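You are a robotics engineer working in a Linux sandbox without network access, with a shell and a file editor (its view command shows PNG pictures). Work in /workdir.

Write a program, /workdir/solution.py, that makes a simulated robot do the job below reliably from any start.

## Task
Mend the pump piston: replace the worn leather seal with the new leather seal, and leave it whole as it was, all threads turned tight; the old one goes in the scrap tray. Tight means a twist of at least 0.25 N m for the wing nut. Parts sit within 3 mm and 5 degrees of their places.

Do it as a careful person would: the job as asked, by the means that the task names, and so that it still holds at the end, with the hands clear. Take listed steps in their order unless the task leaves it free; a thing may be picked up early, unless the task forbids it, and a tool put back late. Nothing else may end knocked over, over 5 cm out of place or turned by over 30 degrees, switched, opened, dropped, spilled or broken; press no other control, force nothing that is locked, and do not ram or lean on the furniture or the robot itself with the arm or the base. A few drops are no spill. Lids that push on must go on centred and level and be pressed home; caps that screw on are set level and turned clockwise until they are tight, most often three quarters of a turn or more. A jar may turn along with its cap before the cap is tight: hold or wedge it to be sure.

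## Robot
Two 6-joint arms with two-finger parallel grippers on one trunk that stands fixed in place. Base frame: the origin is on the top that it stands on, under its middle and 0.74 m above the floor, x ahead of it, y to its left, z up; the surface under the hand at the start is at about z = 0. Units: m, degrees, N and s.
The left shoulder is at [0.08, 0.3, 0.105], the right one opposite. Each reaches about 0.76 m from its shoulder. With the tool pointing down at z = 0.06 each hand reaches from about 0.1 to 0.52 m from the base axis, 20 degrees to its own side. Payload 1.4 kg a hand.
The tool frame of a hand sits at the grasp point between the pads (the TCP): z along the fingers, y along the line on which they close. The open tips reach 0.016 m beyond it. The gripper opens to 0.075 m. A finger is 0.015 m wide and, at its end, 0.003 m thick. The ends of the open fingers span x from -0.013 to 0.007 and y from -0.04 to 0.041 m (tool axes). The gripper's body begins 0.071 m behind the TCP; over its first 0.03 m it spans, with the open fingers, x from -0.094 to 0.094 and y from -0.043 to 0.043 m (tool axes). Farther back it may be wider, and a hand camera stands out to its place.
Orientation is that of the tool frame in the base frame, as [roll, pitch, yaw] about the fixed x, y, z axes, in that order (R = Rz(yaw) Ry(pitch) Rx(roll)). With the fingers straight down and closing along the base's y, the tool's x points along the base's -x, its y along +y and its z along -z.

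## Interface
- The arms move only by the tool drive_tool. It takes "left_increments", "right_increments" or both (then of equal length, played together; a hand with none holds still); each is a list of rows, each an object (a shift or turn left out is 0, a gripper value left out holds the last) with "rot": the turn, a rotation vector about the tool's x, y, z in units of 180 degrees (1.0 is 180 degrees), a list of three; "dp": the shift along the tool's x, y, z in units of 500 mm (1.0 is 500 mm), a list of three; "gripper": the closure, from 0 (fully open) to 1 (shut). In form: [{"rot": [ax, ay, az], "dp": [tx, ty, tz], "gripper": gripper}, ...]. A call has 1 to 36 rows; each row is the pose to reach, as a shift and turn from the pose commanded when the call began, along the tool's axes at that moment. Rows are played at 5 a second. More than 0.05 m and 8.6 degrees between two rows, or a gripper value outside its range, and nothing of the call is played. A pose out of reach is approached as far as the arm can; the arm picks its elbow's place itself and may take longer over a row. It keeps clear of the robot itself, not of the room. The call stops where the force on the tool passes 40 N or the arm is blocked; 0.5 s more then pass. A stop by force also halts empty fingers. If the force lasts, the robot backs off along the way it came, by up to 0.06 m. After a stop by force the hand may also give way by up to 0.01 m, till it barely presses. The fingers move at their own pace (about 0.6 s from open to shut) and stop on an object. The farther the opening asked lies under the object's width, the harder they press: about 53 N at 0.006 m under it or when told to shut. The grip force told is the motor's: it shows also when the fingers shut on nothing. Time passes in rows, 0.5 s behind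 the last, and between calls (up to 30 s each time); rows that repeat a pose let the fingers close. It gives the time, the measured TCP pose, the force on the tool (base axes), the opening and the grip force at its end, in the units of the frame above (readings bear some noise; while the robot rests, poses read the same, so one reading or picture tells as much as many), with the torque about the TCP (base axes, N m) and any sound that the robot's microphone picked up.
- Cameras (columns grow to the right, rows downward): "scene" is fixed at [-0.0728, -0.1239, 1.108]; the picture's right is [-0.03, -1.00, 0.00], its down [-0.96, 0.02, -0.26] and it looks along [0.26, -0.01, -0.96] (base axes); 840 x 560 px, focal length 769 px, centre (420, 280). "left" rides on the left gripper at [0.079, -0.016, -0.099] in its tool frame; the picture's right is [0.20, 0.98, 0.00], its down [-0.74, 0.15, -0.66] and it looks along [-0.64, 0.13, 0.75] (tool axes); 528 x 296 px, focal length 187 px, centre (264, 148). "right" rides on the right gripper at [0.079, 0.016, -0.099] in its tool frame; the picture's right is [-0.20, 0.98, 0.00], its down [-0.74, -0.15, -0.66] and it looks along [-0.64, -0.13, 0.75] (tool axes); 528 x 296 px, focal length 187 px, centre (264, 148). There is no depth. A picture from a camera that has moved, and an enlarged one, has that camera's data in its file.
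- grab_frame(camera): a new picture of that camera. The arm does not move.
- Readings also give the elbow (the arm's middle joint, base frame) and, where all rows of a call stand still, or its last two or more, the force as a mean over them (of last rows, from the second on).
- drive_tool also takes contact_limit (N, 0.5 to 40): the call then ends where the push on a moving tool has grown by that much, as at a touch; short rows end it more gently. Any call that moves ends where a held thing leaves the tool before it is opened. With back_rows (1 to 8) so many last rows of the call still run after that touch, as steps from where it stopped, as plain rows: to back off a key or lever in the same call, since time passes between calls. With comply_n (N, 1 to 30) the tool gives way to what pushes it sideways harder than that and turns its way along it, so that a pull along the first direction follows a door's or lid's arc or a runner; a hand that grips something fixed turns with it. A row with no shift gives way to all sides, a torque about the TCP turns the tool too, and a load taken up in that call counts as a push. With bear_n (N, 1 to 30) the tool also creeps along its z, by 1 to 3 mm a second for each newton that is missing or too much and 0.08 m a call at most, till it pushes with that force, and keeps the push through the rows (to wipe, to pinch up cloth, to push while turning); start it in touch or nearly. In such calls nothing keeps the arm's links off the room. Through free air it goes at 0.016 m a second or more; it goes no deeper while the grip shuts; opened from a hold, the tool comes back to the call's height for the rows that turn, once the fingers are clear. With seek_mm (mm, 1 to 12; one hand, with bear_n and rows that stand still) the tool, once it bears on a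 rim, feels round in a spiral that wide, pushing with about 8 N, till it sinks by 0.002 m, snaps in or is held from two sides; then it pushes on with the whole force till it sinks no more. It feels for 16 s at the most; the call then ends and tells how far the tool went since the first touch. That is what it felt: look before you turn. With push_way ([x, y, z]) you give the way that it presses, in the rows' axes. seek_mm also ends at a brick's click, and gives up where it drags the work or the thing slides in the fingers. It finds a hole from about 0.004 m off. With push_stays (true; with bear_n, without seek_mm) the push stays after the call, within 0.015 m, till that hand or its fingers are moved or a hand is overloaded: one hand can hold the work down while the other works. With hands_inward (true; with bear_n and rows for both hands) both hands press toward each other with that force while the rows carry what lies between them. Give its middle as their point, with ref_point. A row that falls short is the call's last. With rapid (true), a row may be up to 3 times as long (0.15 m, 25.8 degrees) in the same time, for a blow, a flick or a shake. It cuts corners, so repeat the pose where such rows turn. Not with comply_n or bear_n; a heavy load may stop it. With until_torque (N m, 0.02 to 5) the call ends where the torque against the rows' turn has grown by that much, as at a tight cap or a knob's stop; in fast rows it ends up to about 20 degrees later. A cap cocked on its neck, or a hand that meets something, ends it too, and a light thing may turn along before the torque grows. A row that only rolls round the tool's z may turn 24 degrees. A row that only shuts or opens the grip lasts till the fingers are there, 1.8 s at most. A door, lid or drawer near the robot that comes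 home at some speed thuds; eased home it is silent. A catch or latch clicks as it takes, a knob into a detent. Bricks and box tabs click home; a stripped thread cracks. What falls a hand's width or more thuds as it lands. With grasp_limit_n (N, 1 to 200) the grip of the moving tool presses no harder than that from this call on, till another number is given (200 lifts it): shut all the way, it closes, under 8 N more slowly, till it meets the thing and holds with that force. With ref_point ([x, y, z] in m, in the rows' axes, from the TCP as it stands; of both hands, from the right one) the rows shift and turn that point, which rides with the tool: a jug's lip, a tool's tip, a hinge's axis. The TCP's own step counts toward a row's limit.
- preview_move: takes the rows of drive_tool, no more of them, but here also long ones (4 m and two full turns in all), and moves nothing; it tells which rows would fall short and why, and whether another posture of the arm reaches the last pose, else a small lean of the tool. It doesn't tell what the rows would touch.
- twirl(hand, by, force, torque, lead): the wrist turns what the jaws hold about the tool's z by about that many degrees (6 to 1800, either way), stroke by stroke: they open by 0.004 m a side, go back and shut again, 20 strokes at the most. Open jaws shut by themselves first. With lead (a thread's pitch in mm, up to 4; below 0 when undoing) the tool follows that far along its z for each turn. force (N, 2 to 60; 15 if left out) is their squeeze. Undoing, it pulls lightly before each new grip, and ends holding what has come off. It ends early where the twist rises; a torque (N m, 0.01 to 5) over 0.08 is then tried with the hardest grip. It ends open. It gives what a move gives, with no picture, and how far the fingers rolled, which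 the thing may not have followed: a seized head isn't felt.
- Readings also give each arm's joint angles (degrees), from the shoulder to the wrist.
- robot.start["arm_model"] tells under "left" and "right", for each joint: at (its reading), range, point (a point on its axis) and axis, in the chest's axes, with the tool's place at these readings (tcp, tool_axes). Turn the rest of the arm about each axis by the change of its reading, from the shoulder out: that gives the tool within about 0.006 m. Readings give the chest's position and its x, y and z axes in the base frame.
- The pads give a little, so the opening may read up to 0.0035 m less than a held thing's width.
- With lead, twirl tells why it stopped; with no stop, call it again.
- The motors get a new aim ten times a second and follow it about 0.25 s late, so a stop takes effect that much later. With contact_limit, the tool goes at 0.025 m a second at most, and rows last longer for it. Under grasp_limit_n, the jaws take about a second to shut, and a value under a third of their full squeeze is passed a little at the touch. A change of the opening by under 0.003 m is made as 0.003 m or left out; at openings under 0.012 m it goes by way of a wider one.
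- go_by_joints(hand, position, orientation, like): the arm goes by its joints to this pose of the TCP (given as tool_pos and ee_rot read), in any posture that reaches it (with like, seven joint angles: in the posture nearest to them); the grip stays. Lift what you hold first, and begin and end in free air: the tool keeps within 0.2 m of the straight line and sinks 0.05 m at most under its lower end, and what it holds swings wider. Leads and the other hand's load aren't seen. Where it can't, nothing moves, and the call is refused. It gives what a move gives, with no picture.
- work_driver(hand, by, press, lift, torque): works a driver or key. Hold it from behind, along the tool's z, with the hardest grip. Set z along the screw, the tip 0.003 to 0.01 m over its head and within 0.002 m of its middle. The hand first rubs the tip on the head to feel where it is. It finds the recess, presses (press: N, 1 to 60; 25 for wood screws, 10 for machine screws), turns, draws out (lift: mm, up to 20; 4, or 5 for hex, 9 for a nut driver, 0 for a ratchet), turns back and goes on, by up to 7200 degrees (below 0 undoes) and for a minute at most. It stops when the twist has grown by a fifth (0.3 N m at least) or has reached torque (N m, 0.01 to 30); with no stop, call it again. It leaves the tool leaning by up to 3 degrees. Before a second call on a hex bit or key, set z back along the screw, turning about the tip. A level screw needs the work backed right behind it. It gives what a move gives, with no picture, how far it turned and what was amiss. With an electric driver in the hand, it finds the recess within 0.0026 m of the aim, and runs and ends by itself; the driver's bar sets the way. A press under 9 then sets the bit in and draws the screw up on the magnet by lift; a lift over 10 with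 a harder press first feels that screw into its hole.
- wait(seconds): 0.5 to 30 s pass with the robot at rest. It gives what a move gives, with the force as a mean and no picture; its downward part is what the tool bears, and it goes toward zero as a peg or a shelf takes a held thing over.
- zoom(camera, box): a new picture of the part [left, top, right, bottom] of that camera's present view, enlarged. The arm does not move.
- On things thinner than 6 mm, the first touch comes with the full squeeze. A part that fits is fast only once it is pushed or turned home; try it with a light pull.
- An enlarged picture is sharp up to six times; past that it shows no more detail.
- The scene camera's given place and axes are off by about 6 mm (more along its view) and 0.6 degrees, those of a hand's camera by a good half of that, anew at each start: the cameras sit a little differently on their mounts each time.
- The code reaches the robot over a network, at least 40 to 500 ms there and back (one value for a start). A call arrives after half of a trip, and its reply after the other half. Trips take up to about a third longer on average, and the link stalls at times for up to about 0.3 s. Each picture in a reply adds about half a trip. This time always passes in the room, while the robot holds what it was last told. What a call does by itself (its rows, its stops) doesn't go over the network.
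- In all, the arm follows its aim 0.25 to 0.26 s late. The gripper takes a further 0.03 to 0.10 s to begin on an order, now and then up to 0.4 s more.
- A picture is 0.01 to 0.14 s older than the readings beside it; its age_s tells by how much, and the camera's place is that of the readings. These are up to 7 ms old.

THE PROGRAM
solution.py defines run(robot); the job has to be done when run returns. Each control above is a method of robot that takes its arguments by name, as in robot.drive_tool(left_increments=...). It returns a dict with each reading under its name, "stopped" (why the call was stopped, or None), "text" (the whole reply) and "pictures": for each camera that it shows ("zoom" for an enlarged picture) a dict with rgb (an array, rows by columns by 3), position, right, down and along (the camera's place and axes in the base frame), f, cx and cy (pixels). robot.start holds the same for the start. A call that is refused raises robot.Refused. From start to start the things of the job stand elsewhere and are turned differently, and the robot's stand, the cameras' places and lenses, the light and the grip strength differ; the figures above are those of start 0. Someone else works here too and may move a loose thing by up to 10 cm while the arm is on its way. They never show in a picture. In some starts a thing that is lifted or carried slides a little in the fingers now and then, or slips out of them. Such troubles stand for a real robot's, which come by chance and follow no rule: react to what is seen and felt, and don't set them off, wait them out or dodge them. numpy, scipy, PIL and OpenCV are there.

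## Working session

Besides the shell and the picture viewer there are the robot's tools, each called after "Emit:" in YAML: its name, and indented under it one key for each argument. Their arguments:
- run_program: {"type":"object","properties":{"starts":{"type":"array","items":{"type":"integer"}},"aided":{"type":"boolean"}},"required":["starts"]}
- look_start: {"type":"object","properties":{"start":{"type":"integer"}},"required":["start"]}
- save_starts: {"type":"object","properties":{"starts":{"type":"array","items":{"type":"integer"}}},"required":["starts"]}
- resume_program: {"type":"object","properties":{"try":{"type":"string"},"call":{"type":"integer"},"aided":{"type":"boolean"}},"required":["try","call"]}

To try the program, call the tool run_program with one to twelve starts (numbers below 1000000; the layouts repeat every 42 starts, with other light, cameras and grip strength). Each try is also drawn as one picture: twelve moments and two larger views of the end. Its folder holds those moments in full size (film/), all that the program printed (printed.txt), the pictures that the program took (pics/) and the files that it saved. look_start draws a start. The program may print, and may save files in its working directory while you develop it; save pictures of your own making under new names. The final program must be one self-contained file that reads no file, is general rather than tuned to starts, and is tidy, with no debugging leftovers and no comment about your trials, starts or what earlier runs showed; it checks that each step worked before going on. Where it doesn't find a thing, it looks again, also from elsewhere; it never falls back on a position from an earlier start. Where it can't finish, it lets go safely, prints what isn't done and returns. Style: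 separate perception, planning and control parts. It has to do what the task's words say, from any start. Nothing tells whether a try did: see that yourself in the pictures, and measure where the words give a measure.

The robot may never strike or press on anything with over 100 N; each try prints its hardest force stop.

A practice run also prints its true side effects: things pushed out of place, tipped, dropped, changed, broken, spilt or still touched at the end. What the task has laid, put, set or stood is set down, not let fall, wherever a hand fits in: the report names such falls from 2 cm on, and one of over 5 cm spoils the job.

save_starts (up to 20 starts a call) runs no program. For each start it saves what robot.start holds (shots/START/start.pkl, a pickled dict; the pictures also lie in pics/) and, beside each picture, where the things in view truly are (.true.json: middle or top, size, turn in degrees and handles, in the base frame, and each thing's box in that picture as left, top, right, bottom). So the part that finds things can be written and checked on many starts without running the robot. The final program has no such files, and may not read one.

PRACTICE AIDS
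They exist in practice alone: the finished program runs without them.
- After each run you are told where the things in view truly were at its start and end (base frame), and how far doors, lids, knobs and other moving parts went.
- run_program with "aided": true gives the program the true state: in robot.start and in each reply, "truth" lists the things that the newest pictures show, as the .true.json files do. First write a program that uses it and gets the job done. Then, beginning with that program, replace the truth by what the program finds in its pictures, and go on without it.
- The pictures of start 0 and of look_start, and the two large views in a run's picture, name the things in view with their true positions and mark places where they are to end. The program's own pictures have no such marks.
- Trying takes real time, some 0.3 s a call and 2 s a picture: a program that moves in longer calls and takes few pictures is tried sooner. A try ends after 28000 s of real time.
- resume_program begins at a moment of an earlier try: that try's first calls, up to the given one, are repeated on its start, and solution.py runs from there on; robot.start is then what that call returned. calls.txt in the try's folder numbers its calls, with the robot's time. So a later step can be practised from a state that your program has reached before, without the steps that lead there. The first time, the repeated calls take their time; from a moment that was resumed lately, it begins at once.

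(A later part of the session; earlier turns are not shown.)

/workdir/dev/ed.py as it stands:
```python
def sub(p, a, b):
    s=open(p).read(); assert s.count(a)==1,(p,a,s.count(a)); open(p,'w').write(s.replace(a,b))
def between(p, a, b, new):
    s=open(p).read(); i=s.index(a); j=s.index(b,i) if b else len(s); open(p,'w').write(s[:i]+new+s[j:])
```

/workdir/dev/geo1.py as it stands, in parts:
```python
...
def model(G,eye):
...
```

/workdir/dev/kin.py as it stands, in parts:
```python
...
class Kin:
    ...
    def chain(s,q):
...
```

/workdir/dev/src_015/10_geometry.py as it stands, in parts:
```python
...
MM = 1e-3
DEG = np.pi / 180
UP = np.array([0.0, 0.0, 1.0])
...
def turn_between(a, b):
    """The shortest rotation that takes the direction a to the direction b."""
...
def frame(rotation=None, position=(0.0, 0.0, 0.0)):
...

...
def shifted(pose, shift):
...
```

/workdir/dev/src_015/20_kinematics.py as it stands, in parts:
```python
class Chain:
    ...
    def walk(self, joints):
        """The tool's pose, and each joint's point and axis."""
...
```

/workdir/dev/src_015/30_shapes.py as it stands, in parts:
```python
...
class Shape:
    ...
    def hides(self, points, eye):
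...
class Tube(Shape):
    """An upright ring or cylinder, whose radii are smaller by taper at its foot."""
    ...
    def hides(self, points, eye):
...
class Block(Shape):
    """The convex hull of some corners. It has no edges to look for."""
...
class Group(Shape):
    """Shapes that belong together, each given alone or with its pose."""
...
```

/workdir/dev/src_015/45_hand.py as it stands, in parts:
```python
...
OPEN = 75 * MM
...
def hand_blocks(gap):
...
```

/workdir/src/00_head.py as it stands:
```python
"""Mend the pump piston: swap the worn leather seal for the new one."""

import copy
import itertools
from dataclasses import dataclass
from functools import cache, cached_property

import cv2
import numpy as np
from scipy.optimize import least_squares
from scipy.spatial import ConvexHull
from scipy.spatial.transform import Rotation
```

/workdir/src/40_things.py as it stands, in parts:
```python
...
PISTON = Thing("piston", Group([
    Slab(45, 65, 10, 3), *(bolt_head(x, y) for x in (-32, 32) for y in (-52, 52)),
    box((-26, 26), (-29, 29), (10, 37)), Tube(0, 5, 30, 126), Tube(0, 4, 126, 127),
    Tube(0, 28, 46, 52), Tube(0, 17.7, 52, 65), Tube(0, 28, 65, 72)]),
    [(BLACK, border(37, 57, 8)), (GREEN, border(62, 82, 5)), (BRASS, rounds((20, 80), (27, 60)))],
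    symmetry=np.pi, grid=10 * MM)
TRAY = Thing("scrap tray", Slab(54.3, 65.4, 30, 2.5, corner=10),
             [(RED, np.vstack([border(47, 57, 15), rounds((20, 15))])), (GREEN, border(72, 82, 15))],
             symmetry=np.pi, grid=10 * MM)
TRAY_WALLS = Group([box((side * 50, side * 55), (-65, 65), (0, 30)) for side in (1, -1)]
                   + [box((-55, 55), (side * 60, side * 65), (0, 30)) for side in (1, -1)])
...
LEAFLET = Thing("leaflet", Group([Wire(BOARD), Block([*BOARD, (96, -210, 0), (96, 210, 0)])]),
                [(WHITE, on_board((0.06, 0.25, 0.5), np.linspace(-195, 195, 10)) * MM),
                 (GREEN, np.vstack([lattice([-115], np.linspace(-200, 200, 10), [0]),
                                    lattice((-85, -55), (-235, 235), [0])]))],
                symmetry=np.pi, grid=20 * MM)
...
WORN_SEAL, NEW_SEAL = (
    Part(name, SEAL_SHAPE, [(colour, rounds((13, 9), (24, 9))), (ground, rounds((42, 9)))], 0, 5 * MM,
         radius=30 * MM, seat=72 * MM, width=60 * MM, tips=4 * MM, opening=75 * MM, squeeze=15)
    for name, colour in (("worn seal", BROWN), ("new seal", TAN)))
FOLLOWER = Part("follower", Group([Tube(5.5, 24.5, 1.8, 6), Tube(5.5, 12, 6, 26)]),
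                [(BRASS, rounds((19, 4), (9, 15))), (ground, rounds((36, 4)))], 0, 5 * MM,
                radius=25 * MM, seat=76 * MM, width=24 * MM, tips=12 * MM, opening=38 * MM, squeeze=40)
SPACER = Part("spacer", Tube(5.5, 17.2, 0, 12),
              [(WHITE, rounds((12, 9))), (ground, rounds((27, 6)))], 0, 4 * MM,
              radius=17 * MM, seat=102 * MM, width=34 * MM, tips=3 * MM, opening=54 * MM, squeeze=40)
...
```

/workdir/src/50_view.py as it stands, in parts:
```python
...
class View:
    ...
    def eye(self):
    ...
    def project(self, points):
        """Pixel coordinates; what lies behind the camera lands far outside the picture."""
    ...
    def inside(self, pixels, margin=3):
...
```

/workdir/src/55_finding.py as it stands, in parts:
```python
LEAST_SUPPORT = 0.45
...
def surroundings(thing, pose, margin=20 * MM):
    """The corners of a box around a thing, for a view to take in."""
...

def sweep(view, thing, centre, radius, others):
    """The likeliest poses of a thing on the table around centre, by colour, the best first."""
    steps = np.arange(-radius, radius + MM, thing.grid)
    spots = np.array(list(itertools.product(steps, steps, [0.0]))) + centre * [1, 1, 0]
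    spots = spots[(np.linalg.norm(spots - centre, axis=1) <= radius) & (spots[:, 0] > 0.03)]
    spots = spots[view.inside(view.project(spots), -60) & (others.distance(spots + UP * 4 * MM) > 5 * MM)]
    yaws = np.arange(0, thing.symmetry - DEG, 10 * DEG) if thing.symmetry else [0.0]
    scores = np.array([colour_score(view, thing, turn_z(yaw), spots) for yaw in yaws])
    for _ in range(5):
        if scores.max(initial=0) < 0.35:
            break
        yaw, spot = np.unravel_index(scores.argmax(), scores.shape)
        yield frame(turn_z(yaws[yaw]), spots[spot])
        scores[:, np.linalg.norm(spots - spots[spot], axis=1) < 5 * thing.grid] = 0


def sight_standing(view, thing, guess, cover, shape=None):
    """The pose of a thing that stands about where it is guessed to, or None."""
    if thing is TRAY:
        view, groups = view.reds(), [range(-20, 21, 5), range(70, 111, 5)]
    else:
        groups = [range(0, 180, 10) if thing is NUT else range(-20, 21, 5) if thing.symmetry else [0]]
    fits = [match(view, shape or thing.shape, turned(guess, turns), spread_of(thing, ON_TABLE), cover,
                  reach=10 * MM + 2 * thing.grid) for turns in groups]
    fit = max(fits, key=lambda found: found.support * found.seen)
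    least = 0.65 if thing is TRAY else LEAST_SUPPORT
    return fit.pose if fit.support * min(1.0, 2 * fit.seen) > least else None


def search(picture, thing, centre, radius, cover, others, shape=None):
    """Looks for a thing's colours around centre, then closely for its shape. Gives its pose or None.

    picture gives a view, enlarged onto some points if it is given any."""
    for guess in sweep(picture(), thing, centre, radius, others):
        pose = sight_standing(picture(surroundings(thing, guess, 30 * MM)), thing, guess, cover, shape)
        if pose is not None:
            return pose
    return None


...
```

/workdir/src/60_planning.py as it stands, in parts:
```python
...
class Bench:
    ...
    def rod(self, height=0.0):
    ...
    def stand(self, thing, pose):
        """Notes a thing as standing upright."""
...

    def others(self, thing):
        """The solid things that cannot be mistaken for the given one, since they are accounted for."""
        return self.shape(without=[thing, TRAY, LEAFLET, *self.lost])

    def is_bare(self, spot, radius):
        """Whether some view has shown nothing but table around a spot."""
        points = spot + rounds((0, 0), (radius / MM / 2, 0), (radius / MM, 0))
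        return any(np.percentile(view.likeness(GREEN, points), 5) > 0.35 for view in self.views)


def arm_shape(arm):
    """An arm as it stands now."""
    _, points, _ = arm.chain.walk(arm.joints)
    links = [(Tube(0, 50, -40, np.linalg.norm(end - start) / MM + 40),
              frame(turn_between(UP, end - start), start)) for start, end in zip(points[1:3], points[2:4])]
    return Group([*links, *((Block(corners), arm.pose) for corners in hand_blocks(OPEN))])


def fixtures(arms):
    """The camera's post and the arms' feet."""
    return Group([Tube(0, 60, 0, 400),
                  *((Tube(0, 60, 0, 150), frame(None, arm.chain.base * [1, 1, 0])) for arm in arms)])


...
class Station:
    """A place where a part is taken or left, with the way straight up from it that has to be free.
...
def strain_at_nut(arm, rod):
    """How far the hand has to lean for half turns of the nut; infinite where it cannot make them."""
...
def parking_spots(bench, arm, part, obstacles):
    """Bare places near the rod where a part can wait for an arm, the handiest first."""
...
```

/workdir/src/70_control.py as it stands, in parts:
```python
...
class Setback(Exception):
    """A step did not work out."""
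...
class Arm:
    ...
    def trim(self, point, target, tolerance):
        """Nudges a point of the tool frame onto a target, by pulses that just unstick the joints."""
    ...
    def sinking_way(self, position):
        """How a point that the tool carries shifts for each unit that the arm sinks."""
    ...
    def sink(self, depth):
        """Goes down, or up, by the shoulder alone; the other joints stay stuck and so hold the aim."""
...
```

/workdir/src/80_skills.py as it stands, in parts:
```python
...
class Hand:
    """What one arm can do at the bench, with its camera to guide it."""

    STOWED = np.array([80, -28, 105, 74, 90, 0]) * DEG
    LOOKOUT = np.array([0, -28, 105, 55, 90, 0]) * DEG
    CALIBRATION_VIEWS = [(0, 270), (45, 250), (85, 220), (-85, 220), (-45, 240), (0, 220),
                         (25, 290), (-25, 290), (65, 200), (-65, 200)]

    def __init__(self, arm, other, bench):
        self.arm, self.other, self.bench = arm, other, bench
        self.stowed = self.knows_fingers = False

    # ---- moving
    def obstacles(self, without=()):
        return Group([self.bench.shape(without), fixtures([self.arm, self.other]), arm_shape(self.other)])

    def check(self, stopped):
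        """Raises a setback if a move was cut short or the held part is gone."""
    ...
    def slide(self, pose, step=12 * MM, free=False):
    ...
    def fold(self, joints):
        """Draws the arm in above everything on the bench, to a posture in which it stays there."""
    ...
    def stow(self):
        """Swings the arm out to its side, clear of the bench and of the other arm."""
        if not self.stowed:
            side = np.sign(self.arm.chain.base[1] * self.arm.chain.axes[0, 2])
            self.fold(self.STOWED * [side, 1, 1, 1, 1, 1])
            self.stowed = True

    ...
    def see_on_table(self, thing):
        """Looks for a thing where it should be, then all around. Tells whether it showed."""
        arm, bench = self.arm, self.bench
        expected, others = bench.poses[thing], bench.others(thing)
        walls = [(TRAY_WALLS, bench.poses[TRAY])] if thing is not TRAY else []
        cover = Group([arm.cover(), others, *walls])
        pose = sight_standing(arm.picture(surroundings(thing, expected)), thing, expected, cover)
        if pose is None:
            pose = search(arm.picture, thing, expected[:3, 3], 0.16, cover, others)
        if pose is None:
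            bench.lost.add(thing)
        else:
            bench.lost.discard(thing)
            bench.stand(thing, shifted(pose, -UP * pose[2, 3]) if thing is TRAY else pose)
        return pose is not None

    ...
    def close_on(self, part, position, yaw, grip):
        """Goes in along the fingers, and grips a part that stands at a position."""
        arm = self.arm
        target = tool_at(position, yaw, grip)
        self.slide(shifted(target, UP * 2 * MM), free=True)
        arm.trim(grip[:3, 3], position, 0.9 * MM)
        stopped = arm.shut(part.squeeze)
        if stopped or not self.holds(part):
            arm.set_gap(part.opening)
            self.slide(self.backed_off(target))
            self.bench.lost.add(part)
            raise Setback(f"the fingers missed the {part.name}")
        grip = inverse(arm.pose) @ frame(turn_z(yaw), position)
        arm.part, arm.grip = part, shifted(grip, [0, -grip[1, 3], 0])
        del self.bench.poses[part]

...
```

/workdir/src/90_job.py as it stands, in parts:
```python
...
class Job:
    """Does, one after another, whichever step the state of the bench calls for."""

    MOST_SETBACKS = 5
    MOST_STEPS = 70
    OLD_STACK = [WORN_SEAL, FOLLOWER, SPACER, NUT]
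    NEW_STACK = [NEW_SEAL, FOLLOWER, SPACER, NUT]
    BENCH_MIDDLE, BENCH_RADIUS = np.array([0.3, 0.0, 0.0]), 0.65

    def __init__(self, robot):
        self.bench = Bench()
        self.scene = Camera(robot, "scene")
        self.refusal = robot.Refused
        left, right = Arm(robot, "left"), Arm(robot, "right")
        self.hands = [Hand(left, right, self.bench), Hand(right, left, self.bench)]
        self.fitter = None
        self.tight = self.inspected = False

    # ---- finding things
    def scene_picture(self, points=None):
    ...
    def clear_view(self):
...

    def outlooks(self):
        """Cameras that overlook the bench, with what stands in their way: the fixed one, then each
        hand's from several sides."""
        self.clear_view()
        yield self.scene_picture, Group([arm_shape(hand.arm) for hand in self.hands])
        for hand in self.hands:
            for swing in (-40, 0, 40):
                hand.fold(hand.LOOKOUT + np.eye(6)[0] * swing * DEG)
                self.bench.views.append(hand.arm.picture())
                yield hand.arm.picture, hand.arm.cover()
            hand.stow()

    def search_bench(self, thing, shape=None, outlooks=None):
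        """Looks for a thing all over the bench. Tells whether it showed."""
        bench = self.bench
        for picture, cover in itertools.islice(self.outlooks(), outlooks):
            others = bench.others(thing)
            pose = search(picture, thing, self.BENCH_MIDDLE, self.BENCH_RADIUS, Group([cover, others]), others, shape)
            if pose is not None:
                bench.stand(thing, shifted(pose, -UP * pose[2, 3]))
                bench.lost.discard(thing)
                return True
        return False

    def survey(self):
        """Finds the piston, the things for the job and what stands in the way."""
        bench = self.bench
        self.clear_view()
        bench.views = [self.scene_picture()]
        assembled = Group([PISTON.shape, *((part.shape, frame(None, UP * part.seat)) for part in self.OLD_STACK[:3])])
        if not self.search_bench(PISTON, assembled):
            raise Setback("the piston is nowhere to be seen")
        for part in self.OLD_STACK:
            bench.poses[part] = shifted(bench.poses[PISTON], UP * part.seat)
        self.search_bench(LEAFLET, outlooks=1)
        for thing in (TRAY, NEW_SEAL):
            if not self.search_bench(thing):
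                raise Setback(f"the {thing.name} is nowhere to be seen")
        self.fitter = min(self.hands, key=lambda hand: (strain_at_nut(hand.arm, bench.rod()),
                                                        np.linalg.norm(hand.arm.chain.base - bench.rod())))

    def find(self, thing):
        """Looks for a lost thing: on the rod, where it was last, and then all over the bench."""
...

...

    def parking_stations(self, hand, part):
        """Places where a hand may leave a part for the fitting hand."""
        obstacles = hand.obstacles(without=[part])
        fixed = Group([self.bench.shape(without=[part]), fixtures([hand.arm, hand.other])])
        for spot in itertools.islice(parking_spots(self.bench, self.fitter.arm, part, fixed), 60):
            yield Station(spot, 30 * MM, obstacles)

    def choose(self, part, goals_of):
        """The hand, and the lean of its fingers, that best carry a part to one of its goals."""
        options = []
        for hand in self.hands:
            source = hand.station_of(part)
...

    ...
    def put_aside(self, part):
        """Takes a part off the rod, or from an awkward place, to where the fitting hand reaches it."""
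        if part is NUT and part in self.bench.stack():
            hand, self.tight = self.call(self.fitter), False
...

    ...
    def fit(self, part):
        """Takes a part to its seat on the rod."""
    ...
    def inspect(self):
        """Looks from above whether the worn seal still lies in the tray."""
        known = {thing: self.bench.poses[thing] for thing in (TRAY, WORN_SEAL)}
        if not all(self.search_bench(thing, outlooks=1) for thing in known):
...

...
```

```bash
cd /workdir && python - <<'E'
import sys; sys.path.insert(0,'dev')
from ed import *
p='src/80_skills.py'
sub(p,"LOOKOUT = np.array([0, -28, 105, 55, 90, 0]) * DEG","LOOKOUT = np.array([0, -28, 105, 85, 90, 0]) * DEG")
sub(p,'''        self.slide(shifted(target, UP * 2 * MM), free=True)
        arm.trim(grip[:3, 3], position, 0.9 * MM)
''','''        self.slide(shifted(target, UP * 6 * MM), free=True)
        arm.trim(grip[:3, 3], position - arm.sinking_way(position) * 6 * MM, 1.2 * MM)
        for _ in range(3):
            height = (arm.pose @ grip)[2, 3] - position[2]
            if height > 2 * MM:
                self.check(arm.sink(height))
''')
sub(p,'''        pose = sight_standing(arm.picture(surroundings(thing, expected)), thing, expected, cover)
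        if pose is None:
''','''        pose = None
        if thing is not TRAY:
            pose = sight_standing(arm.picture(surroundings(thing, expected)), thing, expected, cover)
        if pose is None:
''')
p='src/55_finding.py'
between(p,"def sweep","    yaws =",'''def sweep(view, thing, centre, radius, cover):
    """The likeliest poses of a thing on the table around centre, by colour, the best first."""
    steps = np.arange(-radius, radius + MM, thing.grid)
    spots = np.array(list(itertools.product(steps, steps, [0.0]))) + centre * [1, 1, 0]
    spots = spots[(np.linalg.norm(spots - centre, axis=1) <= radius) & (spots[:, 0] > 0.03)]
    spots = spots[view.inside(view.project(spots), -60 if thing is LEAFLET else 0)]
    spots = spots[np.linalg.norm(spots - view.eye, axis=1) < 3.2 * MM * view.focal]
    if isinstance(thing, Part):
        spots = spots[~cover.hides(spots + UP * 9 * MM, view.eye)]
''')
sub(p,"reach=10 * MM + 2 * thing.grid) for","reach=4 * thing.grid) for")
sub(p,'''    least = 0.65 if thing is TRAY else LEAST_SUPPORT
    return fit.pose if fit.support * min(1.0, 2 * fit.seen) > least else None''','''    return fit.pose if fit.support * min(1.0, 2 * fit.seen) > LEAST_SUPPORT else None''')
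sub(p,"def search(picture, thing, centre, radius, cover, others, shape=None):","def search(picture, thing, centre, radius, cover, shape=None):")
sub(p,"sweep(picture(), thing, centre, radius, others)","sweep(picture(), thing, centre, radius, cover)")
p='src/80_skills.py'
sub(p,'''        expected, others = bench.poses[thing], bench.others(thing)
        walls = [(TRAY_WALLS, bench.poses[TRAY])] if thing is not TRAY else []
        cover = Group([arm.cover(), others, *walls])
''','''        expected, cover = bench.poses[thing], Group([arm.cover(), bench.cover(thing)])
''')
sub(p,"0.16, cover, others)","0.16, cover)")
p='src/60_planning.py'
between(p,"    def others(self, thing):","    def is_bare",'''    def cover(self, thing):
        """The other things, as far as they can hide the given one or be taken for it."""
        walls = [(TRAY_WALLS, self.poses[TRAY])] if isinstance(thing, Part) and TRAY in self.poses else []
        return Group([self.shape(without=[thing, TRAY, *self.lost]), *walls])

''')
p='src/90_job.py'
between(p,"    def outlooks(self):","    def find(self",'''    def outlooks(self):
        """Cameras that overlook the bench, each with what stands in its way: the fixed one as things
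        are and with the arms aside, then each hand's from several sides."""
        def fixed():
            return self.scene_picture, Group([arm_shape(hand.arm) for hand in self.hands])

        yield fixed()
        if not all(hand.stowed for hand in self.hands):
            self.clear_view()
            yield fixed()
        for hand in sorted(self.hands, key=lambda hand: hand is not self.fitter):
            for swing in (-55, 0, 55):
                hand.fold(hand.LOOKOUT + np.eye(6)[0] * swing * DEG)
                yield hand.arm.picture, hand.arm.cover()
            yield fixed()
            hand.stow()

    def search_bench(self, thing, shape=None, outlooks=None):
        """Looks for a thing all over the bench, from so many outlooks. Tells whether it showed."""
        bench = self.bench
        for picture, cover in itertools.islice(self.outlooks(), outlooks):
            cover = Group([cover, bench.cover(thing)])
            pose = search(picture, thing, self.BENCH_MIDDLE, self.BENCH_RADIUS, cover, shape)
            if pose is not None:
                bench.stand(thing, shifted(pose, -UP * pose[2, 3]))
                bench.lost.discard(thing)
                return True
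        return False

    def survey(self):
        """Finds the piston, the things for the job and what stands in the way."""
        bench = self.bench
        assembled = Group([PISTON.shape, *((part.shape, frame(None, UP * part.seat))
                                           for part in (WORN_SEAL, FOLLOWER, SPACER))])
        for thing, shape in ((PISTON, assembled), (NEW_SEAL, None), (TRAY, None)):
            if thing not in bench.poses and not self.search_bench(thing, shape):
                raise Setback(f"the {thing.name} is nowhere to be seen")
            for part in self.OLD_STACK:
                bench.poses[part] = shifted(bench.poses[PISTON], UP * part.seat)
        self.clear_view()
        bench.views = [self.scene.whole, self.scene_picture()]
        self.search_bench(TRAY, outlooks=1)
        self.search_bench(LEAFLET, outlooks=1)
        self.fitter = min(self.hands, key=lambda hand: (strain_at_nut(hand.arm, bench.rod()),
                                                        np.linalg.norm(hand.arm.chain.base - bench.rod())))

''')
between(p,"    def parking_stations","    def choose",'''    def parking_stations(self, hand, part):
        """Places where a hand may leave a part, within easy reach of the hand that needs it next."""
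        bench, receiver = self.bench, self.fitter
        if part is WORN_SEAL:
            receiver = min(self.hands, key=lambda h: np.linalg.norm(h.arm.chain.base - bench.poses[TRAY][:3, 3]))
        obstacles = hand.obstacles(without=[part])
        fixed = Group([bench.shape(without=[part]), fixtures([hand.arm, hand.other])])
        for spot in itertools.islice(parking_spots(bench, receiver.arm, part, fixed), 60):
            yield Station(spot, 30 * MM, obstacles)

''')
sub(p,'''        """Takes a part off the rod, or from an awkward place, to where the fitting hand reaches it."""
''','''        """Takes a part off the rod, or from an awkward place, to a handy one."""
        self.moves[part] += 1
        if self.moves[part] > self.MOST_MOVES:
            raise Setback(f"putting the {part.name} aside does not help")
''')
sub(p,"    MOST_STEPS = 70\n","    MOST_STEPS = 70\n    MOST_MOVES = 6\n")
sub(p,"        self.fitter = None\n","        self.fitter = None\n        self.moves = Counter()\n")
sub(p,'''        known = {thing: self''','''        self.clear_view()
        known = {thing: self''')
sub('src/00_head.py',"import itertools\n","import itertools\nfrom collections import Counter\n")
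E
for s in 0 1 5 6 7 9 12 34; do echo -n "$s: "; awk '/ fit | start_nut/{printf "| %s %s", $4,$5} / line_up /{printf " L"} / see_held /{printf "."} / start_on_rod /{printf " "}' runs/018_start$s/log.txt | sed 's/^\.*//'; echo; grep -E "^ *[0-9.]+ #[0-9]+ +-> \((left|right)" runs/018_start$s/log.txt | awk '{printf "%s %s ",$4,$5}'; echo; done; dev/lg.sh 018_start7 "#152 *fit new" 90 140 | sed -n '18,70p' | grep -v "match\|^[0-9. #]*->"
```

```text
0: | new seal.  L...| follower .  L...| spacer .  L....|  .  L....
(right 0.140) (right 0.140) (right 0.140) (right 0.140) (right 0.140) (right 0.140) 
1: | new seal.  L....| follower .  L....| spacer .  L...|  .  L...
(left 0.140) (left 0.262) (right 0.384) (left 0.140) (left 0.262) (left 0.140) 
5: | new seal.  L...| follower .  L...| spacer .  L...|  .  L...
(left 0.140) (left 0.262) (right 0.262) (left 0.140) (left 0.262) (left 0.140) 
6: | new seal.  L....| follower .  L...| spacer .  L....|  .  L.....
(left 0.140) (left 0.140) (left 0.506) (left 0.140) (left 0.140) (left 0.140) 
7: | new seal.  L.....| follower .  | follower .  L...| spacer .  L....|  .  L....
(right 0.140) (right 0.262) (right 0.140) (left 0.262) (left 0.611) (left 0.506) (left 0.506) 
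9: | new seal.  L....| follower .  L...| spacer .  L....|  .  L....
(right 0.262) (right 0.262) (right 0.262) (right 0.262) (right 0.262) (right 0.262) 
12: | new seal.  L...| follower .  L....| spacer .  L...|  .  L....
(right 0.000) (right 0.140) (right 0.000) (right 0.000) (right 0.140) (right 0.000) 
34: | new seal.  L...| follower .  L...| spacer .  L....|  .  L...
(right 0.140) (right 0.262) (right 0.262) (right 0.262) (right 0.262) (right 0.140) 
291.0 #167 close_on new seal [336.1 213.3 -2.5] -0.307 [3.6 0 20.7]
293.3 #168 glide l n5 err [-1.5 1.4 -0.5] at [333 215 20] F[-0 1 -0] Tz -0.05 gap 75.0/0
296.8 #171 shut F[0 -0 -0] Tz -0.01 gap 58.8/10
296.8 #171 lift 0.027
298.6 #172 glide l n4 err [-0.6 0.4 -0.9] at [334 215 58] F[0 -0 0] Tz -0.03 gap 58.8/10
298.6 #173 see_held True grip [4.3 0 21.1] tilt 0.7 at [335 214.4 36.5]
298.6 #173 put_on_rod
298.6 #173 start_on_rod -0.926 0.005
302.1 #174 glide l n11 err [-2.7 -1.9 0.1] at [307 -34 167] F[1 -2 1] Tz 0.03 gap 58.8/10
302.1 #174 line_up -0.926
302.1 #175 see_held True grip [4.2 0.1 21.1] tilt 0.5 at [307.5 -35.3 145]
303.9 #176 glide l n2 err [-0.5 -1.2 -4.8] at [309 -32 148] F[1 -1 -0] Tz -0.01 gap 58.4/15
311.9 #184 trim False err [-0.3 0 -0.3]
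311.9 #185 see_held True grip [4 0.3 20.7] tilt 2.5 at [310.6 -32.2 130.5]
313.4 #186 glide l n1 err [-0.2 1.2 1.6] at [309 -31 154] F[-4 4 -3] Tz 0.08 gap 58.4/15
319.3 #193 see_held True grip [4 0.3 20.7] tilt 0.5 at [310 -33.3 130.2]
322.5 #197 see_held True grip [4 0.4 20.7] tilt 0.3 at [308.7 -33.5 130.2]
324.2 #198 glide l n2 err [0.2 0.3 0.6] at [309 -33 142] F[0 0 -0] Tz 0.02 gap 58.2/14
324.2 #199 see_held True grip [3.9 0.4 20.7] tilt 1.1 at [309.3 -33.7 121]
324.2 #199 lower [309.3 -33.4 72.1] -0.926
327.1 #200 glide l n8 err [-0.9 0.3 3.1] at [308 -32 94] F[1 -1 2] Tz -0.02 gap 58.2/14
327.1 #200 let_go
330.1 #202 glide l n5 err [0.9 -1.5 -0.1] at [302 -23 147] F[3 -4 2] Tz -0.02 gap 72.2/0
330.1 #203 fit follower
330.1 #203 choose follower .
330.1 #203 take follower 0.611
333.7 #204 glide l n6 err [1.8 2.5 -1.9] at [424 -99 71] F[3 -3 1] Tz 0.08 gap 39.3/0
333.7 #204 see_on_table follower
333.7 #205 close_on follower [431.1 -135.3 0.7] -1.395 [12.1 0 26.8]
335.9 #206 glide l n5 err [2.3 -0.1 4.7] at [432 -130 36] F[-0 1 -0] Tz 0.04 gap 39.3/0
345.1 #214 shut F[3 -4 1] Tz 0.02 gap 23.8/32
345.1 #214 lift 0.031
346.9 #215 glide l n4 err [-2.5 2.1 -2.1] at [428 -128 67] F[-2 1 -1] Tz 0.00 gap 23.8/32
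346.9 #216 see_held True grip [12.4 0.2 25.5] tilt 0.8 at [427.7 -132.8 39.1]
346.9 #216 put_on_rod
346.9 #216 start_on_rod -0.926 0.005
349.6 #217 !! drive_tool stopped in row 5 (left hand): the held thing left the tool; the commanded pose is now the measured one
349.6 #217 glide l n18 err [75.8 -67.9 22.3] at [384 -97 195] F[-0 1 -1] Tz -0.01 gap 0.0/36
349.6 #217 SETBACK in start_on_rod the follower left the fingers
```

```bash
cd /workdir && python - <<'E'
import sys; sys.path.insert(0,'dev')
from ed import *
p='src/60_planning.py'
between(p,"def arm_shape","def fixtures",'''def arm_shape(arm, joints):
    points, tool = arm.chain.walk(joints)[1], arm.model.pose(joints)
    links = [(Tube(0, 50, -40, np.linalg.norm(end - start) / MM + 40),
              frame(turn_between(UP, end - start), start)) for start, end in zip(points[1:3], points[2:4])]
    return Group([*links, *((Block(corners), tool) for corners in hand_blocks(OPEN))])


def stowed_joints(arm):
    """The posture in which an arm is out of the way, swung to its own side."""
    return np.array([80 * np.sign(arm.chain.base[1] * arm.chain.axes[0, 2]), -28, 105, 74, 90, 0]) * DEG


''')
p='src/80_skills.py'
sub(p,"    STOWED = np.array([80, -28, 105, 74, 90, 0]) * DEG\n","")
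sub(p,'''        self.arm, self.other, self.bench = arm, other, bench
''','''        self.arm, self.bench = arm, bench
        self.fixtures = Group([fixtures([arm, other]), arm_shape(other, stowed_joints(other))])
''')
sub(p,'''        return Group([self.bench.shape(without), fixtures([self.arm, self.other]), arm_shape(self.other)])''','''        """What to keep clear of. The other arm is always stowed while this one works."""
        return Group([self.bench.shape(without), self.fixtures])''')
sub(p,'''            side = np.sign(self.arm.chain.base[1] * self.arm.chain.axes[0, 2])
            self.fold(self.STOWED * [side, 1, 1, 1, 1, 1])
''','''            self.fold(stowed_joints(self.arm))
''')
p='src/90_job.py'
sub(p,"arm_shape(hand.arm)","arm_shape(hand.arm, hand.arm.joints)")
sub(p,'''        obstacles = hand.obstacles(without=[part])
        fixed = Group([bench.shape(without=[part]), fixtures([hand.arm, hand.other])])
        for spot in itertools.islice(parking_spots(bench, receiver.arm, part, fixed), 60):
            yield Station(spot, 30 * MM, obstacles)
''','''        spots = parking_spots(bench, receiver.arm, part, receiver.obstacles(without=[part]))
        obstacles = hand.obstacles(without=[part])
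        return (Station(spot, 30 * MM, obstacles) for spot in itertools.islice(spots, 60))
''')
sub(p,"MOST_STEPS = 70","MOST_STEPS = 32")
E
grep -n "\.other" src/*.py; ./build.sh dev/harness.py
```

```text
2137 solution.py
```

Emit:
run_program:
  starts: [2,3,4,11,13,14,15,16,17,18,19,20]

```text
start 2: the program ran to its end; ended at 747 s after 441 calls; force stops 0; side effects: none; picture: runs/019_start2/film.png
truly, at the start (base frame, m): piston body middle [0.31, 0.07, 0.059], turned -90.0 degrees; new leather seal middle [0.221, 0.153, 0.009], turned -110.0 degrees; follower middle [0.31, 0.07, 0.089], turned -90.0 degrees; spacer middle [0.31, 0.07, 0.108], turned -90.0 degrees; wing nut middle [0.31, 0.07, 0.126], turned -90.0 degrees; worn leather seal middle [0.31, 0.07, 0.081], turned -90.0 degrees; scrap tray top [0.34, -0.2, 0.004], turned -90.0 degrees; scrap tray middle [0.34, -0.2, 0.015], turned -90.0 degrees; leaflet middle [0.593, 0.1, 0.133], turned -107.0 degrees; pump barrel middle [0.64, -0.43, 0.108], turned -90.0 degrees; tallow tin middle [0.68, 0.49, 0.023], turned -80.0 degrees; bench oiler middle [0.67, 0.61, 0.086], turned -60.0 degrees
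truly, at the end (base frame, m): piston body middle [0.31, 0.07, 0.059], turned -90.0 degrees; new leather seal middle [0.31, 0.07, 0.08], turned -112.0 degrees; follower middle [0.31, 0.07, 0.089], turned -88.0 degrees; spacer middle [0.31, 0.07, 0.108], turned -90.0 degrees; wing nut middle [0.31, 0.07, 0.126], turned -120.0 degrees; worn leather seal middle [0.34, -0.2, 0.013], turned -140.0 degrees; scrap tray top [0.34, -0.2, 0.004], turned -90.0 degrees; scrap tray middle [0.34, -0.2, 0.015], turned -90.0 degrees
Done: the new seal is fitted, the wing nut is tight and the worn seal lies in the tray.

start 3: the program ran to its end; ended at 770 s after 350 calls; force stops 0; side effects: none; picture: runs/019_start3/film.png
truly, at the start (base frame, m): piston body middle [0.31, 0.07, 0.059], turned -90.0 degrees; new leather seal middle [0.258, 0.218, 0.009], turned 111.0 degrees; follower middle [0.31, 0.07, 0.089], turned -90.0 degrees; spacer middle [0.31, 0.07, 0.108], turned -90.0 degrees; wing nut middle [0.31, 0.07, 0.126], turned -90.0 degrees; worn leather seal middle [0.31, 0.07, 0.081], turned -90.0 degrees; scrap tray top [0.34, -0.2, 0.004], turned -90.0 degrees; scrap tray middle [0.34, -0.2, 0.015], turned -90.0 degrees; pump barrel middle [0.64, -0.43, 0.108], turned -90.0 degrees; leaflet middle [0.569, -0.051, 0.133], turned -106.0 degrees; tallow tin middle [0.68, 0.49, 0.023], turned -80.0 degrees; bench oiler middle [0.67, 0.61, 0.086], turned -60.0 degrees
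truly, at the end (base frame, m): piston body middle [0.31, 0.07, 0.059], turned -90.0 degrees; new leather seal middle [0.31, 0.07, 0.08], turned 92.0 degrees; follower middle [0.31, 0.07, 0.089], turned -91.0 degrees; spacer middle [0.31, 0.07, 0.108], turned -89.0 degrees; wing nut middle [0.31, 0.07, 0.126], turned -119.0 degrees; worn leather seal middle [0.319, -0.203, 0.013], turned -126.0 degrees; scrap tray top [0.34, -0.2, 0.004], turned -90.0 degrees; scrap tray middle [0.34, -0.2, 0.015], turned -90.0 degrees
Done: the new seal is fitted, the wing nut is tight and the worn seal lies in the tray.

start 4: the program ran to its end; ended at 782 s after 542 calls; force stops 0; side effects: none; picture: runs/019_start4/film.png
truly, at the start (base frame, m): piston body middle [0.26, -0.28, 0.059], turned -90.0 degrees; new leather seal middle [0.284, -0.179, 0.009], turned 132.0 degrees; follower middle [0.26, -0.28, 0.089], turned -90.0 degrees; spacer middle [0.26, -0.28, 0.108], turned -90.0 degrees; wing nut middle [0.26, -0.28, 0.126], turned -90.0 degrees; worn leather seal middle [0.26, -0.28, 0.081], turned -90.0 degrees; scrap tray top [0.29, -0.55, 0.004], turned -90.0 degrees; leaflet middle [0.537, -0.376, 0.133], turned -97.0 degrees; bench oiler middle [0.62, 0.26, 0.086], turned -60.0 degrees; tallow tin middle [0.63, 0.14, 0.023], turned -80.0 degrees; scrap tray middle [0.29, -0.55, 0.015], turned -90.0 degrees; guest cup middle [0.211, 0.681, 0.042], turned -135.0 degrees
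truly, at the end (base frame, m): piston body middle [0.26, -0.28, 0.059], turned -90.0 degrees; worn leather seal middle [0.291, -0.55, 0.013], turned -96.0 degrees; scrap tray top [0.29, -0.55, 0.004], turned -90.0 degrees; scrap tray middle [0.29, -0.55, 0.015], turned -90.0 degrees; filter lid middle [0.113, 0.72, 0.022], turned -90.0 degrees; breakfast tray middle [0.235, 0.745, 0.013], turned -90.0 degrees; filter sieve middle [0.113, 0.807, 0.028], turned -90.0 degrees; filter pot middle [0.215, 0.807, 0.037], turned -90.0 degrees
Setback: the right hand cannot make out the piston
Done: the new seal is fitted, the wing nut is tight and the worn seal lies in the tray.

start 11: the program ran to its end; ended at 599 s after 361 calls; force stops 0; side effects: none; picture: runs/019_start11/film.png
truly, at the start (base frame, m): piston body middle [0.31, 0.07, 0.059], turned -90.0 degrees; new leather seal middle [0.246, 0.214, 0.009], turned 119.0 degrees; follower middle [0.31, 0.07, 0.089], turned -90.0 degrees; spacer middle [0.31, 0.07, 0.108], turned -90.0 degrees; wing nut middle [0.31, 0.07, 0.126], turned -90.0 degrees; worn leather seal middle [0.31, 0.07, 0.081], turned -90.0 degrees; scrap tray top [0.34, -0.2, 0.004], turned -90.0 degrees; scrap tray middle [0.34, -0.2, 0.015], turned -90.0 degrees; pump barrel middle [0.64, -0.43, 0.108], turned -90.0 degrees; leaflet middle [0.623, 0.095, 0.133], turned -86.0 degrees; tallow tin middle [0.68, 0.49, 0.023], turned -80.0 degrees; bench oiler middle [0.67, 0.61, 0.086], turned -60.0 degrees
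truly, at the end (base frame, m): piston body middle [0.31, 0.07, 0.059], turned -90.0 degrees; new leather seal middle [0.31, 0.07, 0.08], turned 89.0 degrees; follower middle [0.31, 0.07, 0.089], turned -89.0 degrees; spacer middle [0.31, 0.07, 0.108], turned -89.0 degrees; wing nut middle [0.31, 0.07, 0.126], turned -122.0 degrees; worn leather seal middle [0.332, -0.199, 0.013], turned -142.0 degrees; scrap tray top [0.34, -0.2, 0.004], turned -90.0 degrees; scrap tray middle [0.34, -0.2, 0.015], turned -90.0 degrees
Done: the new seal is fitted, the wing nut is tight and the worn seal lies in the tray.

start 13: the program ran to its end; ended at 676 s after 393 calls; force stops 0; side effects: none; picture: runs/019_start13/film.png
truly, at the start (base frame, m): piston body middle [0.26, -0.28, 0.059], turned -90.0 degrees; new leather seal middle [0.38, -0.148, 0.009], turned -71.0 degrees; follower middle [0.26, -0.28, 0.089], turned -90.0 degrees; spacer middle [0.26, -0.28, 0.108], turned -90.0 degrees; wing nut middle [0.26, -0.28, 0.126], turned -90.0 degrees; worn leather seal middle [0.26, -0.28, 0.081], turned -90.0 degrees; scrap tray top [0.29, -0.55, 0.004], turned -90.0 degrees; bench oiler middle [0.62, 0.26, 0.086], turned -60.0 degrees; leaflet middle [0.591, -0.354, 0.133], turned -87.0 degrees; scrap tray middle [0.29, -0.55, 0.015], turned -90.0 degrees; tallow tin middle [0.63, 0.14, 0.023], turned -80.0 degrees
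truly, at the end (base frame, m): piston body middle [0.26, -0.28, 0.059], turned -90.0 degrees; new leather seal middle [0.26, -0.28, 0.08], turned -90.0 degrees; follower middle [0.26, -0.28, 0.089], turned -91.0 degrees; spacer middle [0.26, -0.28, 0.108], turned -104.0 degrees; wing nut middle [0.26, -0.28, 0.126], turned -76.0 degrees; worn leather seal middle [0.289, -0.548, 0.013], turned -100.0 degrees; scrap tray top [0.29, -0.55, 0.004], turned -90.0 degrees; scrap tray middle [0.29, -0.55, 0.015], turned -90.0 degrees; breakfast tray middle [0.235, 0.745, 0.013], turned -90.0 degrees
Done: the new seal is fitted, the wing nut is tight and the worn seal lies in the tray.

start 14: the program ran to its end; ended at 603 s after 346 calls; force stops 0; side effects: none; picture: runs/019_start14/film.png
truly, at the start (base frame, m): piston body middle [0.31, -0.18, 0.059], turned -90.0 degrees; new leather seal middle [0.201, -0.184, 0.009], turned 132.0 degrees; follower middle [0.31, -0.18, 0.089], turned -90.0 degrees; spacer middle [0.31, -0.18, 0.108], turned -90.0 degrees; wing nut middle [0.31, -0.18, 0.126], turned -90.0 degrees; worn leather seal middle [0.31, -0.18, 0.081], turned -90.0 degrees; scrap tray top [0.34, -0.45, 0.004], turned -90.0 degrees; scrap tray middle [0.34, -0.45, 0.015], turned -90.0 degrees; leaflet middle [0.639, -0.125, 0.133], turned -94.0 degrees; bench oiler middle [0.67, 0.36, 0.086], turned -60.0 degrees; tallow tin middle [0.68, 0.24, 0.023], turned -80.0 degrees
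truly, at the end (base frame, m): piston body middle [0.31, -0.18, 0.059], turned -90.0 degrees; new leather seal middle [0.31, -0.18, 0.08], turned 26.0 degrees; follower middle [0.31, -0.18, 0.089], turned -86.0 degrees; spacer middle [0.31, -0.18, 0.108], turned -89.0 degrees; wing nut middle [0.31, -0.18, 0.126], turned -49.0 degrees; worn leather seal middle [0.339, -0.448, 0.013], turned -113.0 degrees; scrap tray top [0.34, -0.45, 0.004], turned -90.0 degrees; scrap tray middle [0.34, -0.45, 0.015], turned -90.0 degrees; breakfast tray middle [0.285, 0.845, 0.013], turned -90.0 degrees
Setback: the follower left the fingers
Done: the new seal is fitted, the wing nut is tight and the worn seal lies in the tray.

start 15: the program ran to its end; ended at 660 s after 366 calls; force stops 0; side effects: none; picture: runs/019_start15/film.png
truly, at the start (base frame, m): piston body middle [0.31, 0.07, 0.059], turned -90.0 degrees; new leather seal middle [0.209, 0.163, 0.009], turned -3.0 degrees; follower middle [0.31, 0.07, 0.089], turned -90.0 degrees; spacer middle [0.31, 0.07, 0.108], turned -90.0 degrees; wing nut middle [0.31, 0.07, 0.126], turned -90.0 degrees; worn leather seal middle [0.31, 0.07, 0.081], turned -90.0 degrees; scrap tray top [0.34, -0.2, 0.004], turned -90.0 degrees; scrap tray middle [0.34, -0.2, 0.015], turned -90.0 degrees; pump barrel middle [0.64, -0.43, 0.108], turned -90.0 degrees; leaflet middle [0.57, 0.055, 0.133], turned -84.0 degrees; tallow tin middle [0.68, 0.49, 0.023], turned -80.0 degrees; bench oiler middle [0.67, 0.61, 0.086], turned -60.0 degrees
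truly, at the end (base frame, m): piston body middle [0.31, 0.07, 0.059], turned -90.0 degrees; new leather seal middle [0.31, 0.07, 0.08], turned 0.0 degrees; follower middle [0.31, 0.07, 0.089], turned -89.0 degrees; spacer middle [0.31, 0.07, 0.108], turned -91.0 degrees; wing nut middle [0.31, 0.07, 0.126], turned -122.0 degrees; worn leather seal middle [0.334, -0.201, 0.013], turned -141.0 degrees; scrap tray top [0.34, -0.2, 0.004], turned -90.0 degrees; scrap tray middle [0.34, -0.2, 0.015], turned -90.0 degrees
Done: the new seal is fitted, the wing nut is tight and the worn seal lies in the tray.

start 16: the program ran to its end; ended at 703 s after 443 calls; force stops 0; side effects: none; picture: runs/019_start16/film.png
truly, at the start (base frame, m): piston body middle [0.31, 0.07, 0.059], turned -90.0 degrees; new leather seal middle [0.172, 0.183, 0.009], turned -115.0 degrees; follower middle [0.31, 0.07, 0.089], turned -90.0 degrees; spacer middle [0.31, 0.07, 0.108], turned -90.0 degrees; wing nut middle [0.31, 0.07, 0.126], turned -90.0 degrees; worn leather seal middle [0.31, 0.07, 0.081], turned -90.0 degrees; scrap tray top [0.34, -0.2, 0.004], turned -90.0 degrees; scrap tray middle [0.34, -0.2, 0.015], turned -90.0 degrees; leaflet middle [0.649, 0.2, 0.133], turned -91.0 degrees; pump barrel middle [0.64, -0.43, 0.108], turned -90.0 degrees; tallow tin middle [0.68, 0.49, 0.023], turned -80.0 degrees; bench oiler middle [0.67, 0.61, 0.086], turned -60.0 degrees
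truly, at the end (base frame, m): piston body middle [0.31, 0.07, 0.059], turned -90.0 degrees; new leather seal middle [0.31, 0.07, 0.08], turned -156.0 degrees; follower middle [0.31, 0.07, 0.089], turned -95.0 degrees; spacer middle [0.31, 0.07, 0.108], turned -89.0 degrees; wing nut middle [0.31, 0.07, 0.126], turned -122.0 degrees; worn leather seal middle [0.338, -0.197, 0.013], turned -142.0 degrees; scrap tray top [0.34, -0.2, 0.004], turned -90.0 degrees; scrap tray middle [0.34, -0.2, 0.015], turned -90.0 degrees
Done: the new seal is fitted, the wing nut is tight and the worn seal lies in the tray.

start 17: the program ran to its end; ended at 718 s after 420 calls; force stops 0; side effects: none; picture: runs/019_start17/film.png
truly, at the start (base frame, m): piston body middle [0.31, 0.07, 0.059], turned -90.0 degrees; new leather seal middle [0.301, 0.217, 0.009], turned -124.0 degrees; follower middle [0.31, 0.07, 0.089], turned -90.0 degrees; spacer middle [0.31, 0.07, 0.108], turned -90.0 degrees; wing nut middle [0.31, 0.07, 0.126], turned -90.0 degrees; worn leather seal middle [0.31, 0.07, 0.081], turned -90.0 degrees; scrap tray top [0.34, -0.2, 0.004], turned -90.0 degrees; scrap tray middle [0.34, -0.2, 0.015], turned -90.0 degrees; pump barrel middle [0.64, -0.43, 0.108], turned -90.0 degrees; leaflet middle [0.651, 0.039, 0.133], turned -91.0 degrees; tallow tin middle [0.68, 0.49, 0.023], turned -80.0 degrees; bench oiler middle [0.67, 0.61, 0.086], turned -60.0 degrees
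truly, at the end (base frame, m): piston body middle [0.31, 0.07, 0.059], turned -90.0 degrees; new leather seal middle [0.31, 0.07, 0.08], turned -148.0 degrees; follower middle [0.31, 0.07, 0.089], turned -90.0 degrees; spacer middle [0.31, 0.07, 0.108], turned -92.0 degrees; wing nut middle [0.31, 0.07, 0.126], turned -120.0 degrees; worn leather seal middle [0.338, -0.201, 0.013], turned -111.0 degrees; scrap tray top [0.34, -0.2, 0.004], turned -90.0 degrees; scrap tray middle [0.34, -0.2, 0.015], turned -90.0 degrees
Done: the new seal is fitted, the wing nut is tight and the worn seal lies in the tray.

start 18: the program ran to its end; ended at 1076 s after 727 calls; force stops 0; side effects: none; picture: runs/019_start18/film.png
truly, at the start (base frame, m): piston body middle [0.26, 0.02, 0.059], turned -90.0 degrees; new leather seal middle [0.353, 0.265, 0.009], turned -73.0 degrees; follower middle [0.26, 0.02, 0.089], turned -90.0 degrees; spacer middle [0.26, 0.02, 0.108], turned -90.0 degrees; wing nut middle [0.26, 0.02, 0.126], turned -90.0 degrees; worn leather seal middle [0.26, 0.02, 0.081], turned -90.0 degrees; scrap tray top [0.29, -0.25, 0.004], turned -90.0 degrees; scrap tray middle [0.29, -0.25, 0.015], turned -90.0 degrees; leaflet middle [0.551, -0.072, 0.133], turned -83.0 degrees; pump barrel middle [0.59, -0.48, 0.108], turned -90.0 degrees; tallow tin middle [0.63, 0.44, 0.023], turned -80.0 degrees; bench oiler middle [0.62, 0.56, 0.086], turned -60.0 degrees
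truly, at the end (base frame, m): piston body middle [0.26, 0.02, 0.059], turned -90.0 degrees; new leather seal middle [0.26, 0.02, 0.08], turned -121.0 degrees; follower middle [0.26, 0.02, 0.089], turned -136.0 degrees; spacer middle [0.26, 0.02, 0.108], turned -124.0 degrees; wing nut middle [0.26, 0.02, 0.126], turned -132.0 degrees; worn leather seal middle [0.279, -0.256, 0.013], turned -152.0 degrees; scrap tray top [0.29, -0.248, 0.004], turned -90.0 degrees; scrap tray middle [0.29, -0.248, 0.015], turned -90.0 degrees
Setback: the follower left the fingers
Setback: the spacer does not go onto the rod
Done: the new seal is fitted, the wing nut is tight and the worn seal lies in the tray.

start 19: the program ran to its end; ended at 756 s after 373 calls; force stops 0; side effects: none; picture: runs/019_start19/film.png
truly, at the start (base frame, m): piston body middle [0.26, 0.02, 0.059], turned -90.0 degrees; new leather seal middle [0.269, 0.213, 0.009], turned 104.0 degrees; follower middle [0.26, 0.02, 0.089], turned -90.0 degrees; spacer middle [0.26, 0.02, 0.108], turned -90.0 degrees; wing nut middle [0.26, 0.02, 0.126], turned -90.0 degrees; worn leather seal middle [0.26, 0.02, 0.081], turned -90.0 degrees; scrap tray top [0.29, -0.25, 0.004], turned -90.0 degrees; scrap tray middle [0.29, -0.25, 0.015], turned -90.0 degrees; pump barrel middle [0.59, -0.48, 0.108], turned -90.0 degrees; tallow tin middle [0.63, 0.44, 0.023], turned -80.0 degrees; leaflet middle [0.523, -0.002, 0.133], turned -90.0 degrees; bench oiler middle [0.62, 0.56, 0.086], turned -60.0 degrees
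truly, at the end (base frame, m): piston body middle [0.26, 0.02, 0.059], turned -90.0 degrees; new leather seal middle [0.26, 0.02, 0.08], turned 74.0 degrees; follower middle [0.26, 0.02, 0.089], turned -91.0 degrees; spacer middle [0.26, 0.02, 0.108], turned -159.0 degrees; wing nut middle [0.26, 0.02, 0.126], turned -134.0 degrees; worn leather seal middle [0.284, -0.25, 0.013], turned -152.0 degrees; scrap tray top [0.29, -0.25, 0.004], turned -90.0 degrees; scrap tray middle [0.29, -0.25, 0.015], turned -90.0 degrees
Done: the new seal is fitted, the wing nut is tight and the worn seal lies in the tray.

start 20: the program ran to its end; ended at 732 s after 353 calls; force stops 0; side effects: none; picture: runs/019_start20/film.png
truly, at the start (base frame, m): piston body middle [0.26, 0.02, 0.059], turned -90.0 degrees; new leather seal middle [0.277, 0.236, 0.009], turned 97.0 degrees; follower middle [0.26, 0.02, 0.089], turned -90.0 degrees; spacer middle [0.26, 0.02, 0.108], turned -90.0 degrees; wing nut middle [0.26, 0.02, 0.126], turned -90.0 degrees; worn leather seal middle [0.26, 0.02, 0.081], turned -90.0 degrees; scrap tray top [0.29, -0.25, 0.004], turned -90.0 degrees; scrap tray middle [0.29, -0.25, 0.015], turned -90.0 degrees; pump barrel middle [0.59, -0.48, 0.108], turned -90.0 degrees; tallow tin middle [0.63, 0.44, 0.023], turned -80.0 degrees; leaflet middle [0.54, 0.009, 0.133], turned -86.0 degrees; bench oiler middle [0.62, 0.56, 0.086], turned -60.0 degrees
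truly, at the end (base frame, m): piston body middle [0.26, 0.02, 0.059], turned -90.0 degrees; follower middle [0.26, 0.02, 0.089], turned -91.0 degrees; spacer middle [0.26, 0.02, 0.108], turned -93.0 degrees; wing nut middle [0.26, 0.02, 0.126], turned -131.0 degrees; worn leather seal middle [0.285, -0.25, 0.013], turned -135.0 degrees; scrap tray top [0.29, -0.25, 0.004], turned -90.0 degrees; scrap tray middle [0.29, -0.25, 0.015], turned -90.0 degrees
Done: the new seal is fitted, the wing nut is tight and the worn seal lies in the tray.
```

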